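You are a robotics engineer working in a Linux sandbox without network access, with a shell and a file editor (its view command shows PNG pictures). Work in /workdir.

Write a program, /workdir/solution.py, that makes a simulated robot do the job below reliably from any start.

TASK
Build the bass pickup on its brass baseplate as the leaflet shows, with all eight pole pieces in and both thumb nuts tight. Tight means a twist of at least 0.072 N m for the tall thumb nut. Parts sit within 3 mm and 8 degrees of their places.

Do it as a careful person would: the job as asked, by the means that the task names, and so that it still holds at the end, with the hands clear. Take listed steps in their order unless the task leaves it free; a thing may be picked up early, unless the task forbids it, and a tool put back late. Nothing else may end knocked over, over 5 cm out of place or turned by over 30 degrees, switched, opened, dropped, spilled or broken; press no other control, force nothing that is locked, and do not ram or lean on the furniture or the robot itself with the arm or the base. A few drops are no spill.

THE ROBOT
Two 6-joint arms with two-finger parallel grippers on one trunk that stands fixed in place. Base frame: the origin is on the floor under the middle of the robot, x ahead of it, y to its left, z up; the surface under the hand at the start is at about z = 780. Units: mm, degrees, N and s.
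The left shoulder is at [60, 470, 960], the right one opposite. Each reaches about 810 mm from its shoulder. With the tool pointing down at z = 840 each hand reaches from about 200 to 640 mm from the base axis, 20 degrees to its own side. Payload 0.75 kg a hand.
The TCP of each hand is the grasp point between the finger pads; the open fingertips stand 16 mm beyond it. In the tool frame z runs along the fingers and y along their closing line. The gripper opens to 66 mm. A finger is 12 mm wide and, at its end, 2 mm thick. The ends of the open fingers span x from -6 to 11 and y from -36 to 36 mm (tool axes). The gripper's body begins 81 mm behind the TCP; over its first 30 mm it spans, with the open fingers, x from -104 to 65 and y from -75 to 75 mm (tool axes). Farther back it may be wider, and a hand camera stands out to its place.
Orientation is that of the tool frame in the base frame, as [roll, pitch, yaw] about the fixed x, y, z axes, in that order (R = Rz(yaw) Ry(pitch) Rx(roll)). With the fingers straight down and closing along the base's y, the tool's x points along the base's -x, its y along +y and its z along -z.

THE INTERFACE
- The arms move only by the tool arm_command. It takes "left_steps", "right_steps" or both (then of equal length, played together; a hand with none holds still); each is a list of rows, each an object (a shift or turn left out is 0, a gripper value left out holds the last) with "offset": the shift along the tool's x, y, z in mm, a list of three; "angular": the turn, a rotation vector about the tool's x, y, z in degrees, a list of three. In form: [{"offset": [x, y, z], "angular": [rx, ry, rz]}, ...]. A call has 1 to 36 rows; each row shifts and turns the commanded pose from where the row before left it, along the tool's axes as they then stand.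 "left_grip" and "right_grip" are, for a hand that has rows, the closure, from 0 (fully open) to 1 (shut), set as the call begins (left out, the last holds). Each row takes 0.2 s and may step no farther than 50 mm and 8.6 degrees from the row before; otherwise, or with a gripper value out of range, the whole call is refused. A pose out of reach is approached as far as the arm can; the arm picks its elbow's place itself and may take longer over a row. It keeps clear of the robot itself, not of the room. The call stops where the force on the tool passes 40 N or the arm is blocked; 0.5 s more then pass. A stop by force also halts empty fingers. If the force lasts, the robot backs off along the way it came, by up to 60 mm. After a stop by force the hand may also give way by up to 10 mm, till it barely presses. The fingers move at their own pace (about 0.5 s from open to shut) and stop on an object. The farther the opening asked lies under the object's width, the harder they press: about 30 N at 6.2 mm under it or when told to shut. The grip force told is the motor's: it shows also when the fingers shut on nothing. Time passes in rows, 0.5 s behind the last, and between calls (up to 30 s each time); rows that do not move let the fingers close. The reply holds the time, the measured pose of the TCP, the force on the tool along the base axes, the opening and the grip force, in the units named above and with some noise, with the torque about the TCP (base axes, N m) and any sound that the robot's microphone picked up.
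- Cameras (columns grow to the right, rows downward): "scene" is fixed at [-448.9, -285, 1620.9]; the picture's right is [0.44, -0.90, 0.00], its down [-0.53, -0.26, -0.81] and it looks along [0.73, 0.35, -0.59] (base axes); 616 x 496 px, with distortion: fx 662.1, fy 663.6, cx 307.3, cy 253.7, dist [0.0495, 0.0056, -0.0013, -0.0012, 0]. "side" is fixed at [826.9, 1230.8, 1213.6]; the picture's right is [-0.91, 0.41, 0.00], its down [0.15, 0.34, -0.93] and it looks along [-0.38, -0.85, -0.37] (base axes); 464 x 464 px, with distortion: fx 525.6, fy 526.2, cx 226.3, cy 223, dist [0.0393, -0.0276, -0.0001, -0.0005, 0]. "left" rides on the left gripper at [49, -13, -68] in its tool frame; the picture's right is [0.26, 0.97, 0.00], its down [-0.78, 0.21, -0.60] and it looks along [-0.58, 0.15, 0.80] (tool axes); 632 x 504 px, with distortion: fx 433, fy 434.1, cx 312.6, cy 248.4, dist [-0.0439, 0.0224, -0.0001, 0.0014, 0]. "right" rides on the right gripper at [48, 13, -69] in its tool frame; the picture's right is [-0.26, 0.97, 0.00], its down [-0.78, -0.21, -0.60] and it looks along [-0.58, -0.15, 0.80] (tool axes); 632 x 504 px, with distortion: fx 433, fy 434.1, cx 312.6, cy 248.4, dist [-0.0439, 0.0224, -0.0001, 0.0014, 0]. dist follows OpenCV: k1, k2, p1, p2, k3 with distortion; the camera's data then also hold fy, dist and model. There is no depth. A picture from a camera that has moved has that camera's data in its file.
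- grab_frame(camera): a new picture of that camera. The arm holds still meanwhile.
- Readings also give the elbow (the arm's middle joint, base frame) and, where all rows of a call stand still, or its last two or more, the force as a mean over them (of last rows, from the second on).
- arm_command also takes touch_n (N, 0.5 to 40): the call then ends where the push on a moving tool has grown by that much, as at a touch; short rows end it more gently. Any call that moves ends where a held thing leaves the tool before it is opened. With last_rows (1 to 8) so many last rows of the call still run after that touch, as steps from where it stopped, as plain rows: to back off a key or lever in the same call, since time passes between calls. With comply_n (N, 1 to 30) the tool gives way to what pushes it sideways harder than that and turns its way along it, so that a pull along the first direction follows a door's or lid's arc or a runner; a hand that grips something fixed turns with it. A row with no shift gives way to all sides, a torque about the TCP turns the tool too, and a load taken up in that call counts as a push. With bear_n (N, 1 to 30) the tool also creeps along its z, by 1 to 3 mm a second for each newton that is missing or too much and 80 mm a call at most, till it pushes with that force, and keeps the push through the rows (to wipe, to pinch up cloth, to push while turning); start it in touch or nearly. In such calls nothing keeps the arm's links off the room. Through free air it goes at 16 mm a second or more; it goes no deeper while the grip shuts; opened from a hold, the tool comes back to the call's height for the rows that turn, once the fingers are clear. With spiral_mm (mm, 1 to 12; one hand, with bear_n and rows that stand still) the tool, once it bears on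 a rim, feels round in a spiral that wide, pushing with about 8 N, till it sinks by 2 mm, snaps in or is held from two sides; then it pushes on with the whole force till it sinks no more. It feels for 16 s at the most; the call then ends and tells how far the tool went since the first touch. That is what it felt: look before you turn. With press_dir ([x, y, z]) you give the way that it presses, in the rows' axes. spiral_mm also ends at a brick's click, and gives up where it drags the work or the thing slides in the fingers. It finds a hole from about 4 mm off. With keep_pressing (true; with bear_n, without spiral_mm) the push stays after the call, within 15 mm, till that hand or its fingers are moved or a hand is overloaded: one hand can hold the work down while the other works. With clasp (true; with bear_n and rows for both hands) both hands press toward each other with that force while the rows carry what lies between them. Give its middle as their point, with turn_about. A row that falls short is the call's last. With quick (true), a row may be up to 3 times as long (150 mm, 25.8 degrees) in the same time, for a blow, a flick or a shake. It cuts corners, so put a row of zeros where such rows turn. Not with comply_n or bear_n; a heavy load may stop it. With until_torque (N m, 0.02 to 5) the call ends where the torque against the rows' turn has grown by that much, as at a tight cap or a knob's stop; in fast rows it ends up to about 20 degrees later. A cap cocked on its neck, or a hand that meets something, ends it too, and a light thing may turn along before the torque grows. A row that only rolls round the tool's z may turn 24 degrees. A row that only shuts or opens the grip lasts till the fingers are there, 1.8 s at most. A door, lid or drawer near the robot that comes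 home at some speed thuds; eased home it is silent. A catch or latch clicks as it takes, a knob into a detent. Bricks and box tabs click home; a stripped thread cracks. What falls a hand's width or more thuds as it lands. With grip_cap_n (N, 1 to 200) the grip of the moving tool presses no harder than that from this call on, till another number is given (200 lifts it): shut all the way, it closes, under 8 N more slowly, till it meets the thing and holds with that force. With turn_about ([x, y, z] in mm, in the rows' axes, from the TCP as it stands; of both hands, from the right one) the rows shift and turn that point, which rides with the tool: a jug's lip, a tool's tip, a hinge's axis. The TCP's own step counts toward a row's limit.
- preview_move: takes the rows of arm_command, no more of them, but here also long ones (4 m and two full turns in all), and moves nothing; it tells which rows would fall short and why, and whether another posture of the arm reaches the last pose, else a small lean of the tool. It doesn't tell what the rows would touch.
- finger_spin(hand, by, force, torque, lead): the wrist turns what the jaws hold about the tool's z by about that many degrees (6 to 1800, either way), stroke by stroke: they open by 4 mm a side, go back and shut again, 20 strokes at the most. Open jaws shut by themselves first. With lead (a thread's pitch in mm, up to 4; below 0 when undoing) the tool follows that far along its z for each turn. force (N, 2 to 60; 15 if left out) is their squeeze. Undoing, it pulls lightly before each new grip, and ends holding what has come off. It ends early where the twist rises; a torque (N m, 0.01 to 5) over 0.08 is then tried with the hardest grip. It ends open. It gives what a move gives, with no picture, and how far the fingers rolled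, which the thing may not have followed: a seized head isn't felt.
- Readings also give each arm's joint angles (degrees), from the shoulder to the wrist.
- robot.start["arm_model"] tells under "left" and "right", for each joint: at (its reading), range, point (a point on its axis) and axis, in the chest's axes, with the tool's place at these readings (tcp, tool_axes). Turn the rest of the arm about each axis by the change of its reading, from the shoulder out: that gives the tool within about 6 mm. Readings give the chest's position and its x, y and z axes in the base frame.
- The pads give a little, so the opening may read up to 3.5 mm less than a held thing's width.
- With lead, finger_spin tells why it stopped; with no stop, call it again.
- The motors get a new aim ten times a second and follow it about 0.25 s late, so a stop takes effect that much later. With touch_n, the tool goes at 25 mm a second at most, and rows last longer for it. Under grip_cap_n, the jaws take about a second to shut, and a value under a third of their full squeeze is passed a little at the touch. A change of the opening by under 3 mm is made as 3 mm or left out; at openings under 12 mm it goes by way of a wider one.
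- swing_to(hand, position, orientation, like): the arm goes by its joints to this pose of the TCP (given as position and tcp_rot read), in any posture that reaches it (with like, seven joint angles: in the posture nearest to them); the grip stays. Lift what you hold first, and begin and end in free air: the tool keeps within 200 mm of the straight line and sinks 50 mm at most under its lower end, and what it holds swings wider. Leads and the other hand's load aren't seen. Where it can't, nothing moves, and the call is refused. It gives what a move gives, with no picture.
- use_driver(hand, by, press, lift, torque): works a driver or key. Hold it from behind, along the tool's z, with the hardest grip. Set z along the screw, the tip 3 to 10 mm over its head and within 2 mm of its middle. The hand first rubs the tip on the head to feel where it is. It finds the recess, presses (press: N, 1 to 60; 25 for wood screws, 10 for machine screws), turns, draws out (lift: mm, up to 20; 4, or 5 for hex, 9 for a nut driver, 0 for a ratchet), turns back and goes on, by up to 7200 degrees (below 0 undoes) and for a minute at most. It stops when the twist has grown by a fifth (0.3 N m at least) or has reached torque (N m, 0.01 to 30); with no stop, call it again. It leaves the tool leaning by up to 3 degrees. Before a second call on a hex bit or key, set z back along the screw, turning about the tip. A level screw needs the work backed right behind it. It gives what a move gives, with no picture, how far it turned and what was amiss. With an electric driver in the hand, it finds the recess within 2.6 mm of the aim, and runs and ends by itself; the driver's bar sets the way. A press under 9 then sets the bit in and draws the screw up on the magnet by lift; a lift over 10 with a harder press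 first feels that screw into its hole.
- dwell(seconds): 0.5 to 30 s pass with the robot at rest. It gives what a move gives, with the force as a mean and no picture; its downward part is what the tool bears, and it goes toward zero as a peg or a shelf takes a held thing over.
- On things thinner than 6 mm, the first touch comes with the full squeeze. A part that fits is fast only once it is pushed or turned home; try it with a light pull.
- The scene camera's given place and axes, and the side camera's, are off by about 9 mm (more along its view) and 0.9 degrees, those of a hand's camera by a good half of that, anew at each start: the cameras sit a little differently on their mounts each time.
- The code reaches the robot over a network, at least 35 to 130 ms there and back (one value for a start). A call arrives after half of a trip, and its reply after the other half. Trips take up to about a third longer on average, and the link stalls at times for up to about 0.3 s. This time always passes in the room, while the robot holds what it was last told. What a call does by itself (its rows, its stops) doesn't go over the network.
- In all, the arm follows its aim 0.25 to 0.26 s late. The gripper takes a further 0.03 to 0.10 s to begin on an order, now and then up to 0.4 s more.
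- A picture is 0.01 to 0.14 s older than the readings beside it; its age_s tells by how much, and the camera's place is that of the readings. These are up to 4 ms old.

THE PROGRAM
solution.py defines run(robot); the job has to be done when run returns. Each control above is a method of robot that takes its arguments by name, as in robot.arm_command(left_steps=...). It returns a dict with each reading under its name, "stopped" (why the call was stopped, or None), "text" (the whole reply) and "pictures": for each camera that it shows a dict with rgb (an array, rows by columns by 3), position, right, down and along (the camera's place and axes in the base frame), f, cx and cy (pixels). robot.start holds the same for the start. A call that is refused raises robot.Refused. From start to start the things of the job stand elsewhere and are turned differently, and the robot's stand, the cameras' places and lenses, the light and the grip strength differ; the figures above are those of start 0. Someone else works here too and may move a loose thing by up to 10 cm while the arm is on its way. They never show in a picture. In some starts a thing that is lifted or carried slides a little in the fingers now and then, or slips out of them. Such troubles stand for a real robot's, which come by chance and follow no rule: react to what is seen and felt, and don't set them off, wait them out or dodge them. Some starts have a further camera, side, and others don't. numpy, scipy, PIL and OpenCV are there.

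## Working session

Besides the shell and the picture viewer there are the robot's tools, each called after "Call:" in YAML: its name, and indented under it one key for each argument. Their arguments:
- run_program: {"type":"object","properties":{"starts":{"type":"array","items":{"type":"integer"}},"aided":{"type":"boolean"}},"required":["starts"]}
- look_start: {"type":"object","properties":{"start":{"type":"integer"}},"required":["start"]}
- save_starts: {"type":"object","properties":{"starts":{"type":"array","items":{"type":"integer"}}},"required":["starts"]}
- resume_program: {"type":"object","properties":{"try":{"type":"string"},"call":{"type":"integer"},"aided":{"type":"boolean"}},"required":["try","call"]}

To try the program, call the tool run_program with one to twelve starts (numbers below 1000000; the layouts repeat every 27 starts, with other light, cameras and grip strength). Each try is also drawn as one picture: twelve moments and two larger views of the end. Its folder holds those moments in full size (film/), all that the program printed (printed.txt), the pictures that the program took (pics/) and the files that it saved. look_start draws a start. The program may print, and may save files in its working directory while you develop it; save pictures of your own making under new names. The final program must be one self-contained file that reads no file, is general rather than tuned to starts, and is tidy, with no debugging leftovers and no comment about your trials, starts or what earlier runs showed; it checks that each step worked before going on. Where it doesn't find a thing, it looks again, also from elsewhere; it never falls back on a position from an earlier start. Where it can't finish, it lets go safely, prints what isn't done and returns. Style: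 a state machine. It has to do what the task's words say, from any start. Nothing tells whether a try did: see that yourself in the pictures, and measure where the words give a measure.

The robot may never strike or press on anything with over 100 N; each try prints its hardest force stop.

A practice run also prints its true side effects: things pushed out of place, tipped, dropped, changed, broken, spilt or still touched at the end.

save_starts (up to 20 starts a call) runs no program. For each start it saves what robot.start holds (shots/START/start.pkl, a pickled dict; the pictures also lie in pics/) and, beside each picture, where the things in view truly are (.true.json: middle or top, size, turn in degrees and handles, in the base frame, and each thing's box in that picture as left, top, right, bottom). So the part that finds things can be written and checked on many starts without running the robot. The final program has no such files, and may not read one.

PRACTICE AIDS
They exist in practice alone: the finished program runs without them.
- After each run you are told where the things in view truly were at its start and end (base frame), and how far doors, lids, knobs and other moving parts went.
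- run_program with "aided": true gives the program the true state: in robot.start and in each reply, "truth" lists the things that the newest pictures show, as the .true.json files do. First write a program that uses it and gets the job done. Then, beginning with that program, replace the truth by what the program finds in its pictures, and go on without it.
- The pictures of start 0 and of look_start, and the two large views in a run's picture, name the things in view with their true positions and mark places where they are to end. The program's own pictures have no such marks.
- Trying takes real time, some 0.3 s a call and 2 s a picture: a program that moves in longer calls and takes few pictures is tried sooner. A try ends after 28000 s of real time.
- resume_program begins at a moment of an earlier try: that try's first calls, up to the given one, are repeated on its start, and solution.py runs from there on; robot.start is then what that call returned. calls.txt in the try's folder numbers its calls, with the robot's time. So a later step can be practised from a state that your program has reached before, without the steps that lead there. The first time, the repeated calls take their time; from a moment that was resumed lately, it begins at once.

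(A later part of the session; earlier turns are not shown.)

```bash
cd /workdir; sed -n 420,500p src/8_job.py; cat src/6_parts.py
```

```text
            nut.turned, nut.T = nut.turned + self.rolled(), shift(z=-THREAD) @ NUT.seats[nut.seat]
            if nut.snug:
                return self.let_go
        print("the thumb nut does not bite")
        nut.snug, self.in_doubt, self.failures = nut.turned > 2 * LEAST_TURN, True, self.failures + 1
        return self.let_go

    def tighten(self):
        """Twists the nut in small steps with the hardest grip, until the torque is ample or the fingers keep slipping."""
        (arm, _, span), nut, torque = self.strokes, self.nut, 0
        for _ in range(3):
            arm.roll(-self.rolled(), 12, NUT_OPEN)
            arm.grip(0)
            twists = []
            while len(twists) < span // 4 and torque < AMPLE_TORQUE:
                twists.append(arm.twist(4))
                torque = max(torque, sum(twists[-3:]) / 3)
                note("stroke", self, twists[-1])  #dev
            nut.turned += self.rolled()
            if not TIGHT_TORQUE / 2 < torque < AMPLE_TORQUE:
                break
        nut.snug = nut.tight = torque > TIGHT_TORQUE and nut.turned > LEAST_TURN
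        note("tight", nut.tight, round(nut.turned), "%.3f" % torque)  #dev
        self.failures = 0 if nut.tight else self.failures + 1
        return self.let_go

    def let_go(self):
        self.arm.play([STILL], NUT_OPEN)
        self.arm.rise(HOVER, -self.arm.tool()[:3, 2])
        return self.choose

    def review(self):
        """A last look at all that can still be seen."""
        views = self.tour(around(np.zeros(2), 70), 190)
        for part in self.parts:
            if part.kind in (POLE, COVER, NUT) and part.seat is not None and not self.is_seated(part, views):
                print(f"a {part.kind.name} is not seen in its seat")
        return self.leave

    def recover(self):
        """Gets the hand clear after a setback. A part that is still held will be put down and taken anew."""
        arm = self.arm
        if not self.surveyed:
            return self.survey
        if arm is None:
            return self.choose
        dropped = self.held is not None and arm.gap < EMPTY_GAP
        if dropped or self.held is None:
            self.held = None
            arm.grip(arm.gap + 5)
        height = carry(arm.tool(), PINCH[None])[0, 2]
        if height < 855:
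            arm.rise(860 - height)
        if dropped:
            return self.lose(self.transfer.part, arm.tool()[:3, 3])
        if self.held is None:
            return self.choose
        self.transfer.seat = self.transfer.target = None
        self.measure_held()
        return self.carry

    def leave(self):
        """Sets down what is still held and takes the hand away."""
        arm = self.arm
        if self.held is not None:
            self.aimed = self.transfer.target = arm.tool() @ self.held
            arm.engage(arm.tool(), -Z, X)
            self.lower(TABLE_Z - self.aimed[2, 3])
            self.held = None
            arm.grip(arm.gap + 8)
            arm.rise(HOVER)
        if arm is not None:
            self.park(arm)
        return None


def run(robot):
    Job(robot).run()


# ---------------------------------------------------------------- parts and where they lie

UPRIGHT, ON_SIDE, ON_HEAD = np.eye(3), turn(X, 90), turn(X, 180)


def hold(rotation, point, width, cost, fits=False):
    """A way to hold a part: the tool's pose in the part's frame, with the fingertips at a point."""
    return pose(rotation @ DOWN, point - rotation @ DOWN @ PINCH), width, cost, fits


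class Holds:
    """A table of holds. Those that fit are firm and exact enough to put the part in its seat."""

    def __init__(self, holds):
        self.poses, self.widths, self.costs, self.fits = map(np.array, zip(*holds))


def flat_holds(width, lowest, offsets, cost=0.0, leans=(0, 8, 16, 24, 32)):
    """Holds across two flat faces, the fingers reaching down to a height, upright or leaning along the faces."""
    return [hold(turn(Y, lean), np.array([offset, 0, lowest + TIP_WIDTH / 2 * abs(np.sin(np.radians(lean)))]), width,
                 cost + (lean / 30) ** 2 + abs(offset) / 25, True)
            for lean in sorted({*leans, *np.negative(leans)}) for offset in offsets]


def skew_holds(width, height, offsets, rest=UPRIGHT):
    """Holds across a flat part with the hand tipped sideways, so that one finger catches only its upper edge."""
    middle, holds = Z * height / 2, []
    width, height = np.abs(rest @ [0, width, height])[1:]
    for tip in range(-32, 33, 8):
        sin, cos, depth = np.sin(np.radians(abs(tip))), np.cos(np.radians(tip)), 3.5 + 2 * (tip == 0)
        low = max(height - (width * sin + depth) / cos, 0) - height / 2
        near, far = width / 2 * cos + height / 2 * sin, -width / 2 * cos + low * sin
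        point = turn(X, tip) @ [0, np.sign(tip) * (near + far) / 2, height / 2 * cos - width / 2 * sin - depth]
        holds += [hold(rest.T @ turn(X, tip) @ turn(Y, lean), middle + rest.T @ (point + offset * X), near - far,
                       (tip / 16) ** 2 + (lean / 30) ** 2 + abs(offset) / 25 + 3 * (rest is ON_SIDE))
                  for lean in range(-48, 49, 12) for offset in offsets]
    return holds


def hole_holds():
    """Holds along a coil: one finger on its end, a corner of the other in the pole hole just past its middle."""
    holds = []
    for lean in (-40, -32, 32, 40):
        R = turn(Z, 90) @ turn(Y, lean)
        holds += [hold(R, np.array([x, 0, COIL_H - 3.3]) - np.sign(lean) * TIP_WIDTH / 2 * R[:, 0], 50.5, 8) for x in (-20.75, 20.75)]
    return holds


def round_holds(radius, grips, steepest):
    """Holds across a turned part at (angle to its axis, height, depth past the axis)."""
    return [hold(turn(Y, sign * lean), np.array([-sign * (past - min(TIP_WIDTH / 2 * abs(np.cos(np.radians(lean))), max(past, 0))), 0, z]),
                 2 * radius, 0.6 * min(lean / 50, 1) + 0.4 * max(3 - past, 0), lean <= steepest)
            for lean, z, past in grips for sign in ((1, -1) if lean % 180 else (1,))]


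def end_holds(height, pasts, asides, spins=(0,)):
    """Holds of a turned part by its two ends."""
    return [hold(turn(Z, spin) @ ON_SIDE @ turn(Z, flip), turn(Z, spin) @ [aside, past, height / 2], height,
                 1.5 + 0.4 * (3 - past) + 0.2 * abs(aside)) for flip in (0, 180) for past in pasts for aside in asides for spin in spins]


def corner_holds(radius, low, high):
    """Holds of a turned part from rim to rim, askew to its axis."""
    rotations = [(turn(X, skew) @ turn(Y, lean), np.radians(abs(skew))) for skew in (-60, -45, -25, 25, 45, 60) for lean in range(0, 360, 15)]
    return [hold(R, Z * (low + high) / 2 - 1.5 * R[:, 2], 2 * radius * np.cos(skew) + (high - low) * np.sin(skew), 5) for R, skew in rotations]


class Kind:
    """A sort of part. Its frame has its origin in the middle of its underside when it is fitted.

    rests are the ways it can lie, each with the span of turns about the vertical that differ;
    props are tilts at which it can lean on the side of the board.
    Makeshift holds serve only to bring it out of a tight spot. It first meets the work at entry
    above its seat, may be let go at up to drop above it, and is surely guided from below guided.
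    """

    def __init__(self, name, shape, pitch, rests, holds, makeshifts, seats, entry, drop, guided, span=0.0, props=()):
        self.name, self.shape, self.pitch, self.rests, self.props = name, shape, pitch, rests, props
        self.holds, self.makeshifts = Holds(holds), Holds(makeshifts)
        self.seats, self.entry, self.drop, self.guided = [pose(turn(Z, 90), seat) for seat in seats], entry, drop, guided
        self.keys = np.outer([-span, span], X)
        self.middle = Z * shape.corners[:, 2].max() / 2
        self.radius = np.linalg.norm(shape.corners - self.middle, axis=1).max()
        self.round = len(shape.patches) > 0
        self.balls = balls(np.unique(shape.table[:, :3] // 3, axis=0) * 3 + 1.5, 1.5)
        spins = turn(Z, np.arange(0, 360, 10 if self.round else 180))
        spins = np.vstack([spins, ON_HEAD @ spins]) if rests[-1][1] == 180 and self.round else spins
        self.symmetries = pose(spins, self.middle - spins @ self.middle)

    def centre(self, T):
        return carry(T, self.middle[None])[..., 0, :]

    def nearest(self, T, other):
        """Of the poses that look the same as T, the one most like another."""
        poses = T @ self.symmetries
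        T = poses[np.linalg.norm(difference(poses, other)[:, 3:], axis=1).argmin()]
        return pose(aligning(other[:3, 2], T[:3, 2]) @ other[:3, :3], T[:3, 3]) if self.round else T

    def resting(self, rest, states):
        """Poses for states (x, y, turn, height of the ground). From the table, a part that overlaps the board leans on its edge."""
        edges = (self.shape.table[:, :3] - self.middle) @ rest.T
        height = -edges[:, 2].min()
        foot = edges[edges[:, 2] < 0.3 - height]
        R, centres = turn(Z, states[:, 2]), states[:, [0, 1, 3]] + height * Z
        feet = foot[::1 + len(foot) // 60] @ np.swapaxes(R, 1, 2)
        on_board, ways = inside(BOARD, feet + centres[:, None]), at_height(unit(circle(1)), 0)
        leaning = np.flatnonzero((states[:, 3] == TABLE_Z) & on_board.any(1) & ~on_board.all(1))
        reaches = (feet[leaning] @ ways.T).astype(np.float32)
        end, edge = reaches.max(1), np.where(on_board[leaning, :, None], reaches, -99).max(1)
        slope = (BOARD_Z - TABLE_Z) / np.maximum(end - edge, 1)
        downhill = np.arange(len(leaning)), ((edge + 1e-3 * slope) * slope + 99 * (slope > 0.9)).argmin(1)
        tilts = np.arcsin(np.minimum(slope[downhill], 0.7))
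        R[leaning] = Rotation.from_rotvec(np.cross(Z, ways[downhill[1]]) * tilts[:, None]).as_matrix() @ R[leaning]
        centres[leaning, 2] = BOARD_Z + np.minimum(edge[downhill], 1) * np.tan(tilts) + height / np.cos(tilts)
        return pose(R @ rest, centres - R @ rest @ self.middle)


MAGNET = Kind(
    "magnet", magnet_shape(), 4, [(UPRIGHT, 180), (ON_SIDE, 180)], flat_holds(12, 4, (0, -12, 12)),
    skew_holds(12, MAGNET_H, (0, -25, 25)) + skew_holds(12, MAGNET_H, (0, -25, 25), ON_SIDE),
    [(x, 0, PLATE_Z) for x in ROWS], entry=14, drop=0.7, guided=1.4, span=20)
COIL = Kind(
    "coil", coil_shape(), 5, [(UPRIGHT, 180), (ON_SIDE, 180)], flat_holds(22, 6, (0, -15, 15)) + flat_holds(22, 10.3, (0, -15, 15), 0.3),
    skew_holds(22, COIL_H, (0, -18, 18, -33, 33)) + skew_holds(22, COIL_H, (0, -25, 25), ON_SIDE) + hole_holds(),
    [(x, 0, PLATE_Z + MAGNET_H) for x in ROWS], entry=7, drop=4.5, guided=5.5, span=PIN_Y)
POLE = Kind(
    "pole piece", pole_shape(), 3, [(UPRIGHT, 0), (ON_SIDE, 180)],
    round_holds(POLE_R, [(0, 12, 3.5), (10, 12.5, 3.5)] + [(lean, 13, 3.5) for lean in (20, 30, 40, 45, 50, 55)] +
                [(65, 11, 3.5), (78, 10, 3.5), (90, 10, 3.5), (90, 10, 1.5)], 55) + end_holds(POLE_H, [3], [0]),
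    round_holds(POLE_R, [(lean, z, 1.5) for lean in range(0, 91, 5) for z in (5, 7.5, 10, 13, 16) if z > 9 or lean > 45], -1) +
    end_holds(POLE_H, (2, 0, -1.5), (0, -3, 3, -5, 5), (0, 5)) + corner_holds(POLE_R, 0, POLE_H),
    [(x, y, PLATE_Z + MAGNET_H) for x in ROWS for y in HOLES], entry=13, drop=6, guided=9)
COVER = Kind(
    "cover", cover_shape(), 6, [(UPRIGHT, 180)], flat_holds(52, 10, (0, -15, 15)), skew_holds(52, COVER_H, (0, -20, 20, -38, 38)),
    [(0, 0, PLATE_Z)], entry=14, drop=0, guided=2.5, span=STUD_Y)
NUT = Kind(
    "thumb nut", nut_shape(), 4, [(UPRIGHT, 0), (ON_HEAD, 0), (ON_SIDE, 360)],
    round_holds(NUT_R, [(0, 15, 5), (12, 15, 5)] + [(lean, 14, 5) for lean in (25, 38, 44, 50, 56, 72, 90, 108, 124, 130, 136, 142, 160, 180)], 56) +
    end_holds(NUT_H, [3], [0]),
    round_holds(NUT_R, [(lean, z, 1.5) for lean in range(0, 181, 15) for z in (9, 13, 17)], -1) +
    end_holds(NUT_H, (2, 0, -1.5), (0, -3, 3), (0, 5)) + corner_holds(NUT_R, COLLAR_H, NUT_H),
    [(0, y, PLATE_Z + EAR_H + THREAD) for y in (-STUD_Y, STUD_Y)], entry=5.7, drop=1.5, guided=2.8, props=(40, 60, 125))
ORDER = (MAGNET, COIL, POLE, COVER, NUT)
GROUNDS = [(BLOCK, 799), ((-115, -40, 161, 209), 798), (FRAME, PLATE_Z + 1)]


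class Part:
    """A part, its pose, its seat once it is fitted, how often it was set down and, for a nut, how far it is screwed on."""

    def __init__(self, kind, T, seat=None):
        self.kind, self.T, self.seat, self.moves = kind, T, seat, 0
        self.turned, self.snug, self.tight = 0.0, False, False

    @property
    def centre(self):
        return self.kind.centre(self.T)

    def distance(self, point):
        return min(hull.distance(carry(inverse(self.T), point[None])[0]) for hull in self.kind.shape.hulls)

    def hulls(self):
        """Its solids on the bench, a little larger while it is loose."""
        return [Hull(carry(self.T, hull.corners), 1.5 * (self.seat is None)) for hull in self.kind.shape.hulls]


def occluders(parts):
    return [(FURNITURE, np.eye(4))] + [(part.kind.shape, part.T) for part in parts]


def fit_part(views, kind, T, parts, reaches, shifts=None, turns=None):
    """Fits a part. Unless told otherwise it is free to slide and turn, and to rise and tilt only if it may be propped up."""
    centre = kind.centre(T)
    if shifts is None:
        brink = not kind.round and inside(BOARD, centre, kind.radius / 4) and not inside(BOARD, centre, -kind.radius / 8)
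        level = np.abs(T[2, :3]).max() > np.cos(np.radians(2.5)) and not brink
        shifts, turns = ([3, 3, 0.1], [0.05, 0.05, 2]) if level else ([3, 3, 0.3 * len(views)], [0.5 * len(views)] * 2 + [2])
    views = [view for view in views if view.within(view.project(centre), -kind.radius * view.focal[0] / view.depth(centre))]
    near = [part for part in parts if np.linalg.norm(part.centre - centre) < part.kind.radius + kind.radius + 40]
    return fit_pose(views, kind.shape, T, spread(np.eye(4), shifts, turns), reaches, occluders(near) + [(BENCH, np.eye(4))], pivot=centre)


# Ways in which a part may have slipped in the fingers, and those by which a makeshift hold may have righted it.
SLIPS = np.vstack([STILL, np.outer([-30, -15, 15, 30], np.eye(6)[4]), np.outer([-6, -3, 3, 6], np.eye(6)[0]), np.outer([-3, 4, 8], np.eye(6)[2])])
SWIVELS = np.vstack([np.outer([-60, -45, -30, -15, 15, 30, 45, 60], np.eye(6)[k]) for k in (3, 5)])


def fit_held(view, kind, held, parts, makeshift):
    """How a part sits in the fingers, given how it sat before. A picture tells little about a pole piece's tilt."""
    hand, others = view.T @ inverse(view.mount), occluders(parts) + [(BENCH, np.eye(4))]
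    swivel, (pitch, reluctance) = 8 if makeshift else 0.7, (2, 0.3) if kind is POLE else (8, 0)

    def fit(start, shifts, turns, reaches):
        return fit_pose([view], kind.shape, hand @ start, spread(hand, shifts, turns), reaches, others, pivot=carry(hand, PINCH[None])[0], margin=1.2)

    def worth(fit):
        return fit.merit + (3 + 0.1 * fit.seen) * (fit is firm) - reluctance * angle(fit.T[:3, 2], firm.T[:3, 2])

    best = firm = fit(held, [0.5, 0.3, 0.5], [0.5, 0.4, 0.5], (5, 3, 2))
    if firm.share < 0.85:
        starts = [nudge(shift(*PINCH), step) @ shift(*-PINCH) @ held for step in (np.vstack([SLIPS, SWIVELS]) if makeshift else SLIPS)]
        starts += [held @ pose(ON_HEAD, 2 * NUT.middle)] * (kind is NUT)
        fits = [fit(start, [3, 0.3 + swivel / 4, 3], [swivel, pitch, swivel], (14, 9, 5, 3, 2)) for start in starts]
        best = max([firm] + [f for f in fits if f.share > 0.55 and f.met > 12], key=worth)
    note("held", kind.name + " slid" * (best is not firm), held, best, hand, view.arm)  #dev
    return inverse(hand) @ best.T


def shows_top(views, T):
    """Whether the steepest picture shows the flat, evenly bright top of a pole piece, not a dark hole or a rounded side."""
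    top, rim = (carry(T, at_height(ring, z)) for ring, z in ((np.vstack([circle(1.2), circle(2.4)]), POLE_H), (circle(7.5), COIL_H)))
    view = min((view for view in views if view.sees(np.vstack([top, rim])).all()), key=lambda v: angle(v.eye - top[0], Z), default=None)
    if view is None:
        return False
    top, rim = (view.image[tuple(view.project(points).round().astype(int).T[::-1])].min(1) for points in (top, rim))
    low, middle, high = np.percentile(top, [12, 50, 88])
    return middle > 0.55 * np.median(rim) and high - low < 0.25 * middle


def fit_seated(views, part, parts):
    """The pose of a part that should be in its seat, or close above it; None if it is not to be seen there.

    Several pictures also tell whether a magnet rides on a rail, or a coil on such a magnet.
    """
    kind = part.kind
    tight = ([0.3, 0.3, 0.3], [0.6, 0.6, 0.1]) if kind.round else ([1.5, 1.5, 0.3], [0.3, 0.3, 1])
    loose = ([0.3, 0.3, 1], [0.6, 0.6, 0.1]) if kind.round else ([3, 3, 3], [6, 6, 3])

    def near(T):
        return max((fit_part(views, kind, shift(x) @ T, parts, (5, 3, 2), *tight) for x in (0, -0.8, 0.8)), key=lambda fit: fit.merit)

    best = first = near(part.T)
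    if first.share < (0.5 if kind.round else 0.6 if kind is MAGNET else 0.75):
        raised = [fit_part(views, kind, shift(z=height) @ part.T, parts, (4, 3, 2) if kind.round else (20, 14, 8, 5, 3, 2), *loose)
                  for height in np.linspace(0, kind.entry, 4)]
        best = max([first] + raised, key=lambda fit: fit.merit + 0.08 * fit.seen * (fit is first))
    if kind in (MAGNET, COIL) and len(views) > 1:
        canted = [near(shift(z=1.4) @ part.T @ pose(turn(X, roll), kind.middle) @ shift(*-kind.middle)) for roll in (-12, 12)]
        note("cant", "%.2f" % best.share, *["%.2f" % fit.share for fit in canted], len(views))  #dev
        best = max([best] + canted, key=lambda fit: fit.share + 0.08 * (fit is best))
    note("seated", part, best, first)  #dev
    return best.T if best.share > 0.45 and best.met > 15 and (kind is not POLE or shows_top(views, best.T)) else None


class Clues:
    """The edges of a picture that neither the bench nor a known part explains, without the lens's distortion."""

    def __init__(self, view, parts):
        self.view = copy.copy(view)
        self.K = np.array([[view.focal[0], 0, view.centre[0]], [0, view.focal[1], view.centre[1]], Z])
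        self.view.image, self.view.lens = cv2.undistort(view.image, self.K, view.lens), np.zeros(5)
        view, self.edges = self.view, self.view.thin_edges()
        self.blind = view.silhouette(view.fingers, view.T @ inverse(view.mount), 3)
        self.blind[:3] = self.blind[-3:] = self.blind[:, :3] = self.blind[:, -3:] = True
        work = [part for part in parts if part.seat is not None and not part.kind.round]
        for shape, T in [(BENCH, np.eye(4))] + [(part.kind.shape, part.T) for part in work]:
            self.erase(view.trace(shape, T, occluders([part for part in work if part.T is not T]), exact=False))
        self.distances = np.array([np.minimum(8 * cv2.distanceTransform(
            ((self.edges < 0) | ((self.edges - b + 1) % BINS > 2)).astype(np.uint8), cv2.DIST_L2, 3), 254) for b in range(BINS)], np.uint8)
        grey = cv2.morphologyEx(np.exp(-((warm(view.image) - 0.025) / 0.06) ** 2), cv2.MORPH_OPEN, np.ones((3, 3)))
        self.gleam = cv2.morphologyEx(grey, cv2.MORPH_TOPHAT, np.ones((int(26 * view.focal[0] / (view.eye[2] - 810)) | 1,) * 2))
        self.explain([part for part in parts if part not in work])

    def erase(self, trace):
        lengths = 0.6 * trace.lengths * self.view.focal[0] / self.view.depth(trace.points)
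        along = trace.normals[:, ::-1] * [-1, 1] * lengths[:, None]
        strokes = np.round(np.stack([trace.pixels - along, trace.pixels + along], 1)).astype(np.int32)
        for b in range(BINS):
            mask = cv2.polylines(np.zeros(self.edges.shape, np.uint8), list(strokes[(trace.bins() - b + 1) % BINS < 3]), False, 1, 3)
            self.edges[(mask > 0) & (self.edges == b)] = -1

    def explain(self, parts):
        for part in parts:
            self.blind |= self.view.silhouette(part.kind.shape.hulls, part.T, 3)
        self.edges[self.blind], self.distances[:, self.blind] = -1, 255

    def shine(self, patches, poses):
        """For each pose, how much grey there is where steel would mirror the room, and how much there could be."""
        points, normals = carry(poses, patches[:, :3]), patches[:, 3:6] @ np.swapaxes(poses[:, :3, :3], 1, 2)
        sight = unit(self.view.eye - points)
        facing = np.einsum("nsi,nsi->ns", sight, normals)
        skyward = np.clip(5 * (2 * facing * normals[..., 2] - sight[..., 2]), -0.4, 1)
        u, v = np.moveaxis(np.clip(self.view.project(points) + 0.5, 0, np.array(self.edges.shape[::-1]) - 1).astype(int), -1, 0)
        weights = skyward * np.maximum(facing, 0) * patches[:, 6] * ~self.blind[v, u]
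        return np.array([(weights * self.gleam[v, u]).sum(1), np.maximum(weights, 0).sum(1)])

    def busy(self, points, radius):
        """How much edge there is round each point, in radii; nan where the point is not seen."""
        sums, pixels = cv2.integral((self.edges >= 0).astype(np.uint8)), self.view.project(points)
        size = radius * self.view.focal[0] / np.maximum(self.view.depth(points), 30)
        (u0, v0), (u1, v1) = (np.clip(pixels + s * size[:, None], 0, self.edges.shape[::-1]).astype(int).T for s in (-1, 1))
        u, v = np.clip(pixels, 0, np.array(self.edges.shape[::-1]) - 1).astype(int).T
        seen = self.view.within(pixels, -size[:, None] / 2) & (~self.blind[v, u] | (radius > 20))
        return np.where(seen, (sums[v1, u1] - sums[v0, u1] - sums[v1, u0] + sums[v0, u0]) / size, np.nan)

    def support(self, rows, poses, tolerance):
        """For each pose, the samples that lie on an edge less a share of all that should."""
        eyes = np.einsum("ni,nij->nj", self.view.eye - poses[:, :3, 3], poses[:, :3, :3])
        M, rows = (self.K @ inverse(self.view.T)[:3] @ poses).astype(np.float32), rows.T.astype(np.float32)
        first, second = (eyes[:, None].astype(np.float32) @ rows[k:k + 3] > (rows[:3] * rows[k:k + 3]).sum(0) for k in (6, 9))
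        shown = ((first != second) | (first & (rows[16] == 0)))[:, 0]
        (x, y, z), (dx, dy, dz) = np.swapaxes(M[..., :3] @ rows[:3] + M[..., 3:], 0, 1), np.swapaxes(M[..., :3] @ rows[3:6], 0, 1)
        z, (height, width) = np.maximum(z, 30), self.edges.shape
        u, v = x / z, y / z
        bins = (np.arctan2(dx - u * dz, v * dz - dy) * np.float32(BINS / np.pi) + (BINS + 0.5)).astype(np.int32) % BINS
        u, v = np.clip(u + 0.5, 0, width - 1).astype(np.int32), np.clip(v + 0.5, 0, height - 1).astype(np.int32)
        distance = self.distances.take((bins * height + v) * width + u)
        hits = np.maximum(0.6 - (distance / (8 + np.float32(8 * tolerance * self.K[0, 0]) / z)) ** 2, -0.4)
        return (hits * (shown & (distance < 255))) @ rows[15]


def best_apart(states, scores, cell, each, count):
    """The best states, with no more than a few from each cell of the bench."""
    order = np.argsort(-scores)[:40 * count]
    taken, kept = {}, []
    for k, key in zip(order, map(tuple, states[order, :2] // cell)):
        taken[key] = taken.get(key, 0) + 1
        if taken[key] <= each and scores[k] > 0:
            kept.append(k)
    return kept[:count]


def guesses(clues, kind, region, parts, count):
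    """The resting poses in a region that the unexplained edges support most, best first."""
    table, patches = map(np.random.default_rng(0).permutation, (kind.shape.table[kind.shape.table[:, 17] > 0], kind.shape.patches))

    def scores(rest, states, samples, tolerance):
        total = np.zeros(len(states))
        for batch in np.array_split(np.arange(len(states)), 1 + len(states) * samples // 60000):
            poses = kind.resting(rest, states[batch])
            for clue in clues:
                near = clue.view.within(clue.view.project(poses[:, :3, 3]), -kind.radius)
                if near.any():
                    total[batch[near]] += clue.support(table[:samples], poses[near], tolerance) * max(len(table) / samples, 1)
                if near.any() and kind.round:
                    total[batch[near]] += [1, -0.4] @ clue.shine(patches[:samples], poses[near]) * max(len(patches) / samples, 1)
        return total

    plane = grid(region, kind.pitch)
    tops = [max(part.hulls(), key=lambda hull: hull.high[2]) for part in parts if part.seat is not None and not part.kind.round]
    grounds = GROUNDS + [(np.c_[top.low, top.high].ravel(), top.high[2]) for top in tops]
    spots = np.vstack([at_height(plane[~inside(BOARD, plane, -kind.radius / 4)], TABLE_Z), at_height(plane[inside(BOARD, plane, kind.radius / 4)], BOARD_Z)] +
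                      [at_height(plane[inside(ground, plane)], z) for ground, z in grounds])
    busy = np.array([clue.busy(spots + kind.middle, kind.radius) for clue in clues])
    spots = spots[np.nansum(busy, 0) > 1.6 * np.isfinite(busy).sum(0)]
    by_wall = spots[(spots[:, 2] == TABLE_Z) & inside(BOARD, spots, kind.radius + 3) & ~inside(BOARD, spots, 3)]
    searches = [(rest, span, spots) for rest, span in kind.rests] + [(turn(X, tilt), 360, by_wall) for tilt in kind.props]
    found, turn_pitch = [], min(np.degrees(1.5 * kind.pitch / kind.radius), 20)
    for rest, span, spots in searches:
        turns = np.arange(0, max(span, 1), turn_pitch)
        states = np.insert(np.repeat(spots, len(turns), 0), 2, np.tile(turns, len(spots)), 1)
        moves = np.unique((np.indices((3, 3, 3, 1)).reshape(4, -1).T - 1) * [kind.pitch, kind.pitch, turn_pitch * bool(span), 0], axis=0)
        note("states", kind.name, len(spots), len(states))  #dev
        if len(states) > 8000:
            states = states[np.argsort(-scores(rest, states, 50 if kind.round else 20, kind.pitch))[:8000]]
        states = states[best_apart(states, scores(rest, states, 130, 0.8 * kind.pitch), kind.radius, 6, 40 + 20 * count)]
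        if len(states):
            for fraction in (0.5, 0.25):
                tried = states[:, None] + fraction * moves
                values = scores(rest, tried.reshape(-1, 4), 200, 0.8 * fraction * kind.pitch).reshape(len(states), -1)
                states, values = tried[np.arange(len(states)), values.argmax(1)], values.max(1)
            found += zip(values, kind.resting(rest, states))
    chosen = []
    for value, T in sorted(found, key=lambda f: -f[0]):
        rivals = [other for other in chosen if np.linalg.norm(kind.centre(T) - kind.centre(other)) < 12]
        if value > 0 and len(rivals) < 3 and all(angle(other[:3, 2], T[:3, 2]) > 30 for other in rivals):
            chosen.append(T)
    return chosen[:6 + 3 * count]


JOGS = 1.8 * np.array([0 * X, X, -X, Y, -Y])


def is_sunk(kind, T):
    """Whether a part at this pose would lie in the furniture or, if it is flat, pass through the bench."""
    spine = carry(T, kind.middle + np.outer(np.linspace(-0.7, 0.7, 15), kind.radius * X))
    if any(hull.distance(kind.centre(T)[None])[0] < 1 for hull in FURNITURE.hulls):
        return True
    return not kind.round and any(hull.distance(spine).min() < -1 for hull in BENCH.hulls)


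def find_parts(views, wanted, region, parts, hints=(), lenience=0.0):
    """New parts in a region; wanted tells how many of each kind at the most, hints are parts as they were last known."""
    clues, close, found = [Clues(view, parts) for view in views], len(views) == 1, []

    def rate(kind, T, trust):
        """A candidate's worth, fit and trust, as a list that is empty if the pictures do not bear it out."""
        fit = fit_part(views, kind, T, parts + found, (6, 4, 2) if close else (3, 2, 2) if kind.round else (9, 6, 4, 2))
        if not kind.round and not trust and 0.5 < fit.share < 0.8:
            fit = max([fit] + [fit_part(views, kind, shift(*step) @ fit.T, parts + found, (3, 2)) for step in JOGS[1:]], key=lambda f: f.merit)
        grey, steel = sum(clue.shine(kind.shape.patches, fit.T[None])[:, 0] for clue in clues)
        share = fit.share + trust + lenience
        if kind.round:
            sure = share > 0.4 and steel > 20 and grey > 0.45 * steel or share > (0.55 if close else 0.66) and fit.met > (25 if close else 100)
        else:
            sure = share > 0.68 and fit.seen > 60
        note("candidate", kind.name, kind.centre(fit.T), fit.T[:3, 2], fit.seen, fit.share, grey / (steel + 1e-6), steel)  #dev
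        taken = any(other.distance(kind.centre(fit.T)) < 3 for other in found + parts * (not trust))
        if not sure or taken or is_sunk(kind, fit.T) or not inside(region, kind.centre(fit.T), 6):
            return []
        return [(fit.merit + (grey - 0.4 * steel) * min((len(views) - 1) / 3, 1) + 0.4 * trust * fit.seen, fit, trust)]

    for kind in (kind for kind in (COVER, COIL, MAGNET, NUT, POLE) if wanted.get(kind)):
        known = [hint.T @ shift(slid) for hint in hints if hint.kind is kind for slid in ((0, -7, 7) if kind is MAGNET else (0,))]
        rated = [r for T in known for step in JOGS[:5 if close else 1] for r in rate(kind, shift(*step) @ T, 0.15)]
        if not (close and rated and max(rated, key=lambda r: r[0])[1].share > 0.8):
            rated += [r for T in guesses(clues, kind, region, parts, wanted[kind]) for r in rate(kind, T, 0)]
        for _ in range(wanted[kind]):
            if not rated:
                break
            best = max(rated, key=lambda r: r[0])[1]
            found.append(Part(kind, best.T))
            found[-1].fit = best  #dev
            for clue in clues:
                clue.explain(found[-1:])
            apart = [found[-1].distance(kind.centre(fit.T)) for _, fit, _ in rated]
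            beside = [r for (_, fit, trust), gap in zip(rated, apart) if 3 < gap < kind.radius for r in rate(kind, fit.T, trust)]
            rated = [r for r, gap in zip(rated, apart) if gap >= kind.radius] + beside
    return found
```

```bash
cd /workdir && cat src/3_vision.py; ls runs/027_start1012/pics | head -8; cat mont.py; cat dev/load.py
```

```text
# ---------------------------------------------------------------- pictures

BINS = 12


class Trace:
    """Edge samples as one picture shows them: points, pixels, and normals that point outward."""

    def __init__(self, points, pixels, normals, tones, lengths):
        self.points, self.pixels, self.normals, self.tones, self.lengths = points, pixels, normals, tones, lengths

    def __len__(self):
        return len(self.points)

    def bins(self, count=BINS, period=np.pi):
        return np.round(np.arctan2(self.normals[:, 1], self.normals[:, 0]) * count / period).astype(int) % count


class View:
    """A picture, the pose T of its camera, and the fingers in front of it."""

    def __init__(self, picture):
        self.rgb = np.asarray(picture["rgb"])[..., :3]
        self.focal = np.array([picture["f"], picture.get("fy", picture["f"])])
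        self.centre = np.array([picture["cx"], picture["cy"]])
        self.lens = np.array(picture.get("dist", np.zeros(5)), float)
        axes = np.array([picture[name] for name in ("right", "down", "along")]).T
        self.T = pose(Rotation.from_matrix(axes).as_matrix(), picture["position"])
        self.image = cv2.GaussianBlur(self.rgb.astype(np.float32), (0, 0), 0.6)
        self.fingers, self.mount = [], np.eye(4)

    @property
    def eye(self):
        return self.T[:3, 3]

    def depth(self, points):
        return (points - self.eye) @ self.T[:3, 2]

    def project(self, points):
        q = (points - self.eye) @ self.T[:3, :3]
        x, y = (np.clip(q[..., k] / np.maximum(q[..., 2], 1e-3), -1.5, 1.5) for k in (0, 1))
        k1, k2, p1, p2, k3 = self.lens
        r = x * x + y * y
        gain = 1 + r * (k1 + r * (k2 + r * k3))
        bent = [x * gain + 2 * p1 * x * y + p2 * (r + 2 * x * x), y * gain + p1 * (r + 2 * y * y) + 2 * p2 * x * y]
        return np.stack(bent, -1) * self.focal + self.centre

    def within(self, pixels, border=4):
        return ((pixels > border) & (pixels < np.array(self.rgb.shape[1::-1]) - 1 - border)).all(-1)

    def sees(self, points, others=(), margin=0.7):
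        """Which points are in the picture and hidden neither by a finger nor by the (shape, pose) pairs."""
        seen = self.within(self.project(points)) & (self.depth(points) > 10)
        tool = self.T @ inverse(self.mount)
        for hulls, T, grown in [(self.fingers, tool, margin)] + [(s.hulls, T, -0.3) for s, T in others]:
            back = inverse(T)
            eye, local = carry(back, self.eye[None])[0], carry(back, points)
            for hull in hulls:
                seen[seen] = ~hull.hides(eye, local[seen], grown)
        return seen

    def trace(self, shape, T, others=(), exact=True, margin=0.7):
        rows = shape.table[shape.table[:, 17] >= exact]
        rows = rows[self.sees(carry(T, rows[:, :3]), others, margin)]
        rows = rows[shape.showing(rows, carry(inverse(T), self.eye[None])[0])]
        points = carry(T, rows[:, :3])
        pixels = self.project(points)
        along = unit(self.project(points + 0.1 * rows[:, 3:6] @ T[:3, :3].T) - pixels)
        side = rows[:, 9:12] - rows[:, 6:9] * (rows[:, 9:12] * rows[:, 6:9]).sum(1, keepdims=True) / \
            (rows[:, 6:9] ** 2).sum(1, keepdims=True)
        outward = self.project(points + 0.1 * unit(side) @ T[:3, :3].T) - pixels
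        normals = along[:, ::-1] * [-1, 1]
        normals *= np.where((normals * outward).sum(1) < 0, -1, 1)[:, None]
        return Trace(points, pixels, normals, rows[:, 12:15], rows[:, 15])

    def nearest_edges(self, trace, reach):
        """For each sample, how far along its normal the picture has an edge (nan: none within reach)."""
        steps = np.arange(-reach - 1, reach + 1.1, 0.5)
        profile = 0
        for aside in (-1, 0, 1):
            start = trace.pixels + aside * trace.normals[:, ::-1] * [-1, 1]
            grid = (start[:, None] + steps[:, None] * trace.normals[:, None]).astype(np.float32)
            profile = profile + cv2.remap(self.image, grid[..., 0], grid[..., 1], cv2.INTER_CUBIC,
                                          borderMode=cv2.BORDER_REPLICATE) / 3
        slope = profile[:, 2:] - profile[:, :-2]
        power = np.where(trace.tones.any(1)[:, None], (slope * trace.tones[:, None]).sum(2), np.sqrt((slope ** 2).mean(2)))
        before, here, after, steps = power[:, :-2], power[:, 1:-1], power[:, 2:], steps[2:-2]
        merit = np.where((here >= before) & (here > after) & (here > 3), np.sqrt(np.abs(here)) * np.exp(-(steps / reach) ** 2), 0)
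        best = (np.arange(len(merit)), merit.argmax(1))
        bend = np.minimum(before[best] - 2 * here[best] + after[best], -1e-6)
        return np.where(merit[best] > 0, steps[best[1]] + 0.25 * (before[best] - after[best]) / bend, np.nan)

    def leverage(self, trace, pivot):
        """Pixels along each normal for a step of the thing: mm along and degrees about the axes."""
        slope = np.stack([((self.project(trace.points + 0.01 * e) - trace.pixels) * trace.normals).sum(1) for e in (X, Y, Z)], 1) * 100
        return np.c_[slope, np.radians(np.cross(trace.points - pivot, slope))]

    def thin_edges(self):
        """For each pixel on an edge the bin of the edge's direction, and -1 elsewhere."""
        level = 16 * np.sqrt(cv2.GaussianBlur(self.image, (0, 0), 0.6) + 8)
        gx, gy = cv2.Scharr(level, -1, 1, 0) / 32, cv2.Scharr(level, -1, 0, 1) / 32
        direction = 0.5 * np.arctan2(2 * (gx * gy).mean(2), (gx * gx - gy * gy).mean(2))
        size = np.sqrt((gx * gx + gy * gy).mean(2))
        v, u = np.indices(size.shape, np.float32)
        peak = size > 1.8 + 2.5 * np.percentile(size, 30)
        for sign in (-1, 1):
            peak &= size >= cv2.remap(size, u + sign * np.cos(direction), v + sign * np.sin(direction), cv2.INTER_LINEAR)
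        return np.where(peak, np.round(direction * BINS / np.pi) % BINS, -1).astype(np.int8)

    def silhouette(self, hulls, T, grown):
        """The pixels that solids at a pose cover, grown by so many pixels."""
        mask = np.zeros(self.rgb.shape[:2], np.uint8)
        for hull in hulls:
            corners = carry(T, hull.corners)
            corners = np.linspace(corners, corners[np.argmax(self.depth(corners))], 8).reshape(-1, 3)
            corners = corners[self.depth(corners) > 10]
            if len(corners) > 2:
                cv2.fillConvexPoly(mask, cv2.convexHull(np.round(self.project(corners)).astype(np.int32)), 1)
        return cv2.dilate(mask, np.ones((2 * grown + 1,) * 2)) > 0


class Fit:
    """A measured pose, what the pictures tell about it, and how many samples met an edge."""

    def __init__(self, T, information, seen, met):
        self.T, self.information, self.seen, self.met = T, information, seen, met
        self.share = met / max(seen, 1)
        self.merit = met - 0.5 * seen


def fit_pose(views, shape, T, prior, reaches, others=(), expected=None, pivot=None, margin=0.7):
    """Moves a shape until its edges lie on those of the pictures.

    prior is the information about the step from the expected pose, taken about the pivot.
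    """
    expected = T if expected is None else expected
    handle = np.eye(4) if pivot is None else inverse(expected) @ shift(*pivot)
    for reach in reaches:
        levers, misses, seen = [np.zeros((0, 6))], [np.zeros(0)], 0
        for view in views:
            trace = view.trace(shape, T, others, margin=margin)
            if len(trace):
                miss = view.nearest_edges(trace, reach)
                found = np.isfinite(miss)
                levers.append(view.leverage(trace, (T @ handle)[:3, 3])[found])
                misses.append(miss[found])
                seen += len(trace)
        levers, misses = np.vstack(levers), np.concatenate(misses)
        pull, step, noise = prior @ difference(T @ handle, expected @ handle), np.zeros(6), max(reach / 3, 0.6)
        for scale in (2.0, 1.0, 0.7, 0.7):
            weights = 1 / (1 + ((misses - levers @ step) / (scale * noise)) ** 2) / noise ** 2
            information = levers.T @ (levers * weights[:, None])
            step = np.linalg.solve(information + prior, levers.T @ (weights * misses) + pull)
        T = nudge(T @ handle, step) @ inverse(handle)
    return Fit(T, information, seen, int((np.abs(misses - levers @ step) < 1.0).sum()))


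def bench_guesses(view, span):
    """Poses of the bench that bring its outline onto the borders between blue and wood."""
    image, trace = view.image, view.trace(BENCH, np.eye(4))
    if len(trace) < 30:
        return []
    warmth = cv2.GaussianBlur(np.clip(warm(image) / 0.06, -1, 1), (0, 0), 1.5)[::2, ::2]
    gx, gy = cv2.Sobel(warmth, -1, 1, 0), cv2.Sobel(warmth, -1, 0, 1)
    size, pad = np.hypot(gx, gy) + 1e-6, span // 2 + 40
    votes = [np.maximum((gx * np.cos(a) + gy * np.sin(a)) / size, 0) ** 8 * np.minimum(size / 2.5, 1)
             for a in np.arange(24, dtype=np.float32) * np.pi / 12]
    votes = [np.pad(cv2.GaussianBlur(cv2.dilate(v, np.ones((3, 3))), (0, 0), 1), pad) for v in votes]
    bins = (trace.bins(24, 2 * np.pi) + np.where(trace.tones[:, 0] < 0, 12, 0)) % 24
    middle, matches = trace.pixels.mean(0), []
    for roll in (-6, -3, 0, 3, 6):
        for scale in (0.9, 0.95, 1, 1.05, 1.1):
            pixels = (trace.pixels - middle) @ turn(Z, roll)[:2, :2].T * scale + middle
            total = np.zeros((span + 1, span + 1), np.float32)
            for (u, v), b in zip(np.round(pixels / 2).astype(int) + pad - span // 2, bins):
                total += votes[b][v:v + span + 1, u:u + span + 1]
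            best = np.unravel_index(total.argmax(), total.shape)
            matches.append((total[best], pixels + 2 * (np.array(best[::-1]) - span // 2)))
    guesses = []
    for _, pixels in sorted(matches, key=lambda m: -m[0])[:6]:
        T = shift(*view.eye)
        for _ in range(3):
            points = carry(T @ shift(*-view.eye), trace.points)
            now = view.project(points)
            levers = np.vstack([view.leverage(Trace(points, now, np.tile(n, (len(now), 1)), None, None), T[:3, 3]) for n in np.eye(2)])
            damping = spread(T, 12.0, 4.0) * 500
            pull = damping @ difference(T, shift(*view.eye))
            T = nudge(T, np.linalg.solve(levers.T @ levers + damping, levers.T @ (pixels - now).T.ravel() + pull))
        guesses.append(T @ shift(*-view.eye))
    return guesses


def warm(image):
    """Below zero on the blue board, above it on wood and brass."""
    return (image[..., 0] - image[..., 2]) / (image.sum(-1) + 20)


def find_bench(views):
    """Roughly where the baseplate is in the base frame, from the pattern of blue and wood."""
    cell, reach = 5, np.array([150, 300])
    plane = np.stack(np.meshgrid(*[np.arange(-r, r + 1, cell) for r in reach], indexing="ij"), -1)
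    pattern = np.where(inside(BOARD, plane) & ~inside(FRAME, plane) & ~inside(BLOCK, plane), -1, 1).astype(np.float32)
    used = (plane[..., 0] < 115).astype(np.float32)
    corner = np.array([240, -340]) - reach
    x, y = np.meshgrid(np.arange(corner[0], 800, cell), np.arange(corner[1], 760, cell), indexing="ij")
    points, total = np.stack([x, y, np.full(x.shape, BOARD_Z)], -1), 0
    for view in views:
        pixels = view.project(points).astype(np.float32)
        colour = cv2.remap(cv2.GaussianBlur(view.image, (0, 0), 1), pixels[..., 0], pixels[..., 1], cv2.INTER_LINEAR)
        valid = (view.within(pixels) & (view.depth(points) > 50) & (colour.max(-1) > 60)).astype(np.float32)
        value = np.clip(warm(colour), -0.15, 0.25) * valid

        def summed(a, b):
            return cv2.matchTemplate(a, b, cv2.TM_CCORR)

        n = summed(valid, used) + 1
        mean_value, mean_pattern = summed(value, used) / n, summed(valid, pattern * used) / n
        joint = summed(value, pattern * used) / n - mean_value * mean_pattern
        variances = np.maximum(summed(value ** 2, used) / n - mean_value ** 2, 1e-3) * np.maximum(1 - mean_pattern ** 2, 0.3)
        total = total + cv2.GaussianBlur(np.maximum(joint, 0) ** 2 / variances * np.sqrt(n / used.sum()), (0, 0), 2)
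    best = np.unravel_index(total.argmax(), total.shape)
    return np.r_[corner + reach + cell * np.array(best), 0.0], total[best]

000_left.json
000_left.png
000_right.json
000_right.png
000_scene.json
000_scene.png
000_side.json
000_side.png
import sys,cv2,numpy as np
def mont(ims,cols,out,w=None):
    ims=[cv2.imread(i) if isinstance(i,str) else i for i in ims]
    if w: ims=[cv2.resize(i,(w,int(i.shape[0]*w/i.shape[1])),interpolation=cv2.INTER_AREA if w<i.shape[1] else cv2.INTER_CUBIC) for i in ims]
    H=max(i.shape[0] for i in ims);W=max(i.shape[1] for i in ims)
    rows=(len(ims)+cols-1)//cols
    M=np.zeros((rows*H,cols*W,3),np.uint8)
    for k,i in enumerate(ims):
        M[k//cols*H:k//cols*H+i.shape[0],k%cols*W:k%cols*W+i.shape[1]]=i
    cv2.imwrite(out,M)
if __name__=='__main__':
    mont(sys.argv[4:],int(sys.argv[2]),sys.argv[1],int(sys.argv[3]) or None)
import sys,pickle,json,time,glob,os
sys.path[:0]=['/workdir','/workdir/dev']
for f in sorted(glob.glob('/workdir/src/*.py')): exec(compile(open(f).read(),f,'exec'))
from mont import mont
from truth import things
np.set_printoptions(suppress=True,linewidth=220,precision=2)
def note(*a): pass
import functools
@functools.lru_cache(None)
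def getlog(run): return pickle.load(open(f'/workdir/runs/{run}/log.pkl','rb'))
@functools.lru_cache(None)
def picfiles(run):
    fs=sorted(glob.glob(f"/workdir/runs/{run}/pics/*.png"),key=lambda f:int(os.path.basename(f).split('_')[0]))
    return dict(zip([e[1] for e in getlog(run) if e[0]=='view'][::-1],fs[::-1]))
def getview(run,d):
    f=picfiles(run)[d['call']]
    v=View(dict(rgb=cv2.imread(f)[...,::-1],f=d['focal'][0],fy=d['focal'][1],cx=d['centre'][0],cy=d['centre'][1],dist=d['lens'],right=d['T'][:3,0],down=d['T'][:3,1],along=d['T'][:3,2],position=d['T'][:3,3]))
    v.mount,v.fingers,v.q,v.gap,v.call=d['mount'],finger_hulls(d['gap']),d['q'],d['gap'],d['call']; return v
def draw(v,items,scale=1,crop=None,exact=True):
    o,size=np.zeros(2),np.array(v.rgb.shape[1::-1])
    if crop is not None: o=v.project(np.array(crop[0],float))-crop[1]; size=np.array([2*crop[1]]*2)
    im=cv2.warpAffine(np.ascontiguousarray(v.rgb[...,::-1]),np.c_[np.eye(2)*scale,-o*scale],tuple((size*scale).astype(int)),flags=cv2.INTER_CUBIC)
    for k,(s,T) in enumerate(items):
        for u in v.trace(s,T,exact=exact).pixels: cv2.circle(im,tuple(((u-o)*scale).round().astype(int)),0 if scale<2 else 1,(0,0,255) if s is BENCH else (0,255,0),-1)
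    return im
```

```bash
cd /workdir && ls runs/027_start1012/pics/*.png | xargs -n1 basename | tr '\n' ' '; cat runs/027_start1012/pics/010*.json 2>/dev/null | head -30; grep -v arm_command runs/027_start1012/calls.txt | awk '{print $1":"$2":"$4}' | tr '\n' ' ' | cut -c1-3500
```

```text
000_left.png 000_right.png 000_scene.png 000_side.png 009_left.png 011_left.png 014_left.png 016_left.png 019_left.png 022_left.png 026_right.png 028_right.png 031_right.png 033_right.png 036_right.png 038_right.png 043_left.png 055_left.png 058_left.png 080_left.png 085_left.png 088_left.png 090_left.png 103_left.png 105_left.png 124_left.png 126_left.png 129_left.png 140_left.png 143_left.png 167_left.png 171_right.png 182_right.png 184_right.png 205_right.png 207_right.png 219_right.png 221_right.png 248_right.png 250_right.png 262_right.png 264_right.png 278_right.png 280_right.png 292_right.png 294_right.png 312_right.png 314_right.png 328_right.png 332_right.png 335_right.png 346_right.png 348_right.png 363_right.png 365_right.png 384_right.png 387_right.png 390_right.png 392_right.png 394_right.png 397_right.png 399_right.png 402_left.png 404_left.png 407_left.png 418_left.png 420_left.png 446_left.png 448_left.png 459_left.png 461_left.png 483_left.png 485_left.png 496_left.png 498_left.png 522_left.png 524_left.png 536_left.png 538_left.png 556_left.png 559_right.png 571_right.png 573_right.png 575_right.png 584_right.png 587_right.png 589_right.png 613_right.png 615_right.png 626_right.png 629_right.png 641_right.png 643_right.png 664_right.png 677_right.png 691_right.png 699_right.png 710_right.png 712_right.png 714_right.png 725_right.png 727_right.png 739_right.png 742_right.png 757_right.png 760_left.png 785_left.png 798_left.png 812_left.png 825_left.png 835_left.png 857_right.png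 878_right.png 880_right.png 884_left.png 886_left.png 1:0.9:swing_to 3:3.2:swing_to 7:13.8:grab_frame 9:17.0:grab_frame 11:19.6:grab_frame 13:24.0:grab_frame 15:28.4:grab_frame 17:34.6:grab_frame 20:44.9:grab_frame 22:47.2:grab_frame 24:49.9:grab_frame 26:54.1:grab_frame 28:57.5:grab_frame 30:60.6:grab_frame 33:99.1:grab_frame 44:109.8:grab_frame 46:112.6:grab_frame 65:139.7:grab_frame 68:144.5:swing_to 70:146.2:grab_frame 72:151.4:grab_frame 74:156.9:grab_frame 85:167.8:grab_frame 87:170.6:grab_frame 104:190.2:grab_frame 106:194.5:grab_frame 108:201.9:grab_frame 119:212.5:grab_frame 121:218.4:grab_frame 143:242.3:grab_frame 146:253.5:grab_frame 157:264.2:grab_frame 159:266.6:grab_frame 178:285.8:grab_frame 180:298.0:grab_frame 191:308.7:grab_frame 193:311.4:grab_frame 218:336.5:grab_frame 220:348.1:grab_frame 231:358.8:grab_frame 233:361.4:grab_frame 246:373.5:grab_frame 248:383.1:grab_frame 259:393.8:grab_frame 261:396.2:grab_frame 278:428.4:grab_frame 280:430.3:grab_frame 281:431.6:swing_to 294:449.3:grab_frame 297:452.5:grab_frame 298:460.1:swing_to 300:461.9:grab_frame 311:472.5:grab_frame 313:475.2:grab_frame 326:503.4:grab_frame 328:505.6:grab_frame 329:506.6:swing_to 346:538.7:grab_frame 349:541.9:grab_frame 350:544.2:swing_to 352:548.4:grab_frame 354:556.3:grab_frame 356:560.6:grab_frame 358:567.1:grab_frame 360:571.1:grab_frame 363:580.5:grab_frame 365:588.1:grab_frame 367:599.4:grab_frame 378:610.0:grab_frame 380:612.9:grab_frame 405:639.0:grab_frame 407:644.3:grab_frame 418:655.0:grab_frame 420:659.6:grab_frame 441:680.9:grab_frame 443:687.6:grab_frame 454:698.1:grab_frame 456:700.7:grab_frame 479:724.9:grab_frame 481:729.6:grab_frame 492:740.3:grab_frame 494:743.4:grab_frame 512:761.6:grab_frame 515:773.5:grab_frame 526:784.8:grab_frame 528:792.2:grab_frame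 530:794.3:grab_frame 539:818.7:grab_frame 541:836.3:grab_frame 543:838.9:grab_frame 544:840.5:swing_to 567:864.4:grab_frame 569:868.4:grab_frame 580:878.9:grab_frame 582:884.4:grab_frame 594:896.2:grab_frame 596:900.1:grab_frame 616:933.0:grab_frame 629:959.7:grab_frame 642:985.8:grab_frame 648:999.3:swing_to 650:1001.7:grab_frame 661:1012.5:grab_frame 663:1015.5:grab_frame 665:1017.5:grab_frame 676:1028.6:grab_frame 678:1035.3:grab_frame 689:1046.2:grab_frame 692:1055.7:grab_frame 707:1070.4:grab_frame 710:1080.2:grab_frame 734:1114.8:grab_frame 747:1141.0:grab_frame 760:1168.4:grab_frame 773:1193.4:grab_frame 781:1208.5:swing_to 783:1210.4:grab_frame 804:1239.0:grab_frame 825:1266.0:grab_frame 827:1270.8:grab_frame 830:1279.2:grab_frame 832:1283.2:grab_frame 
```

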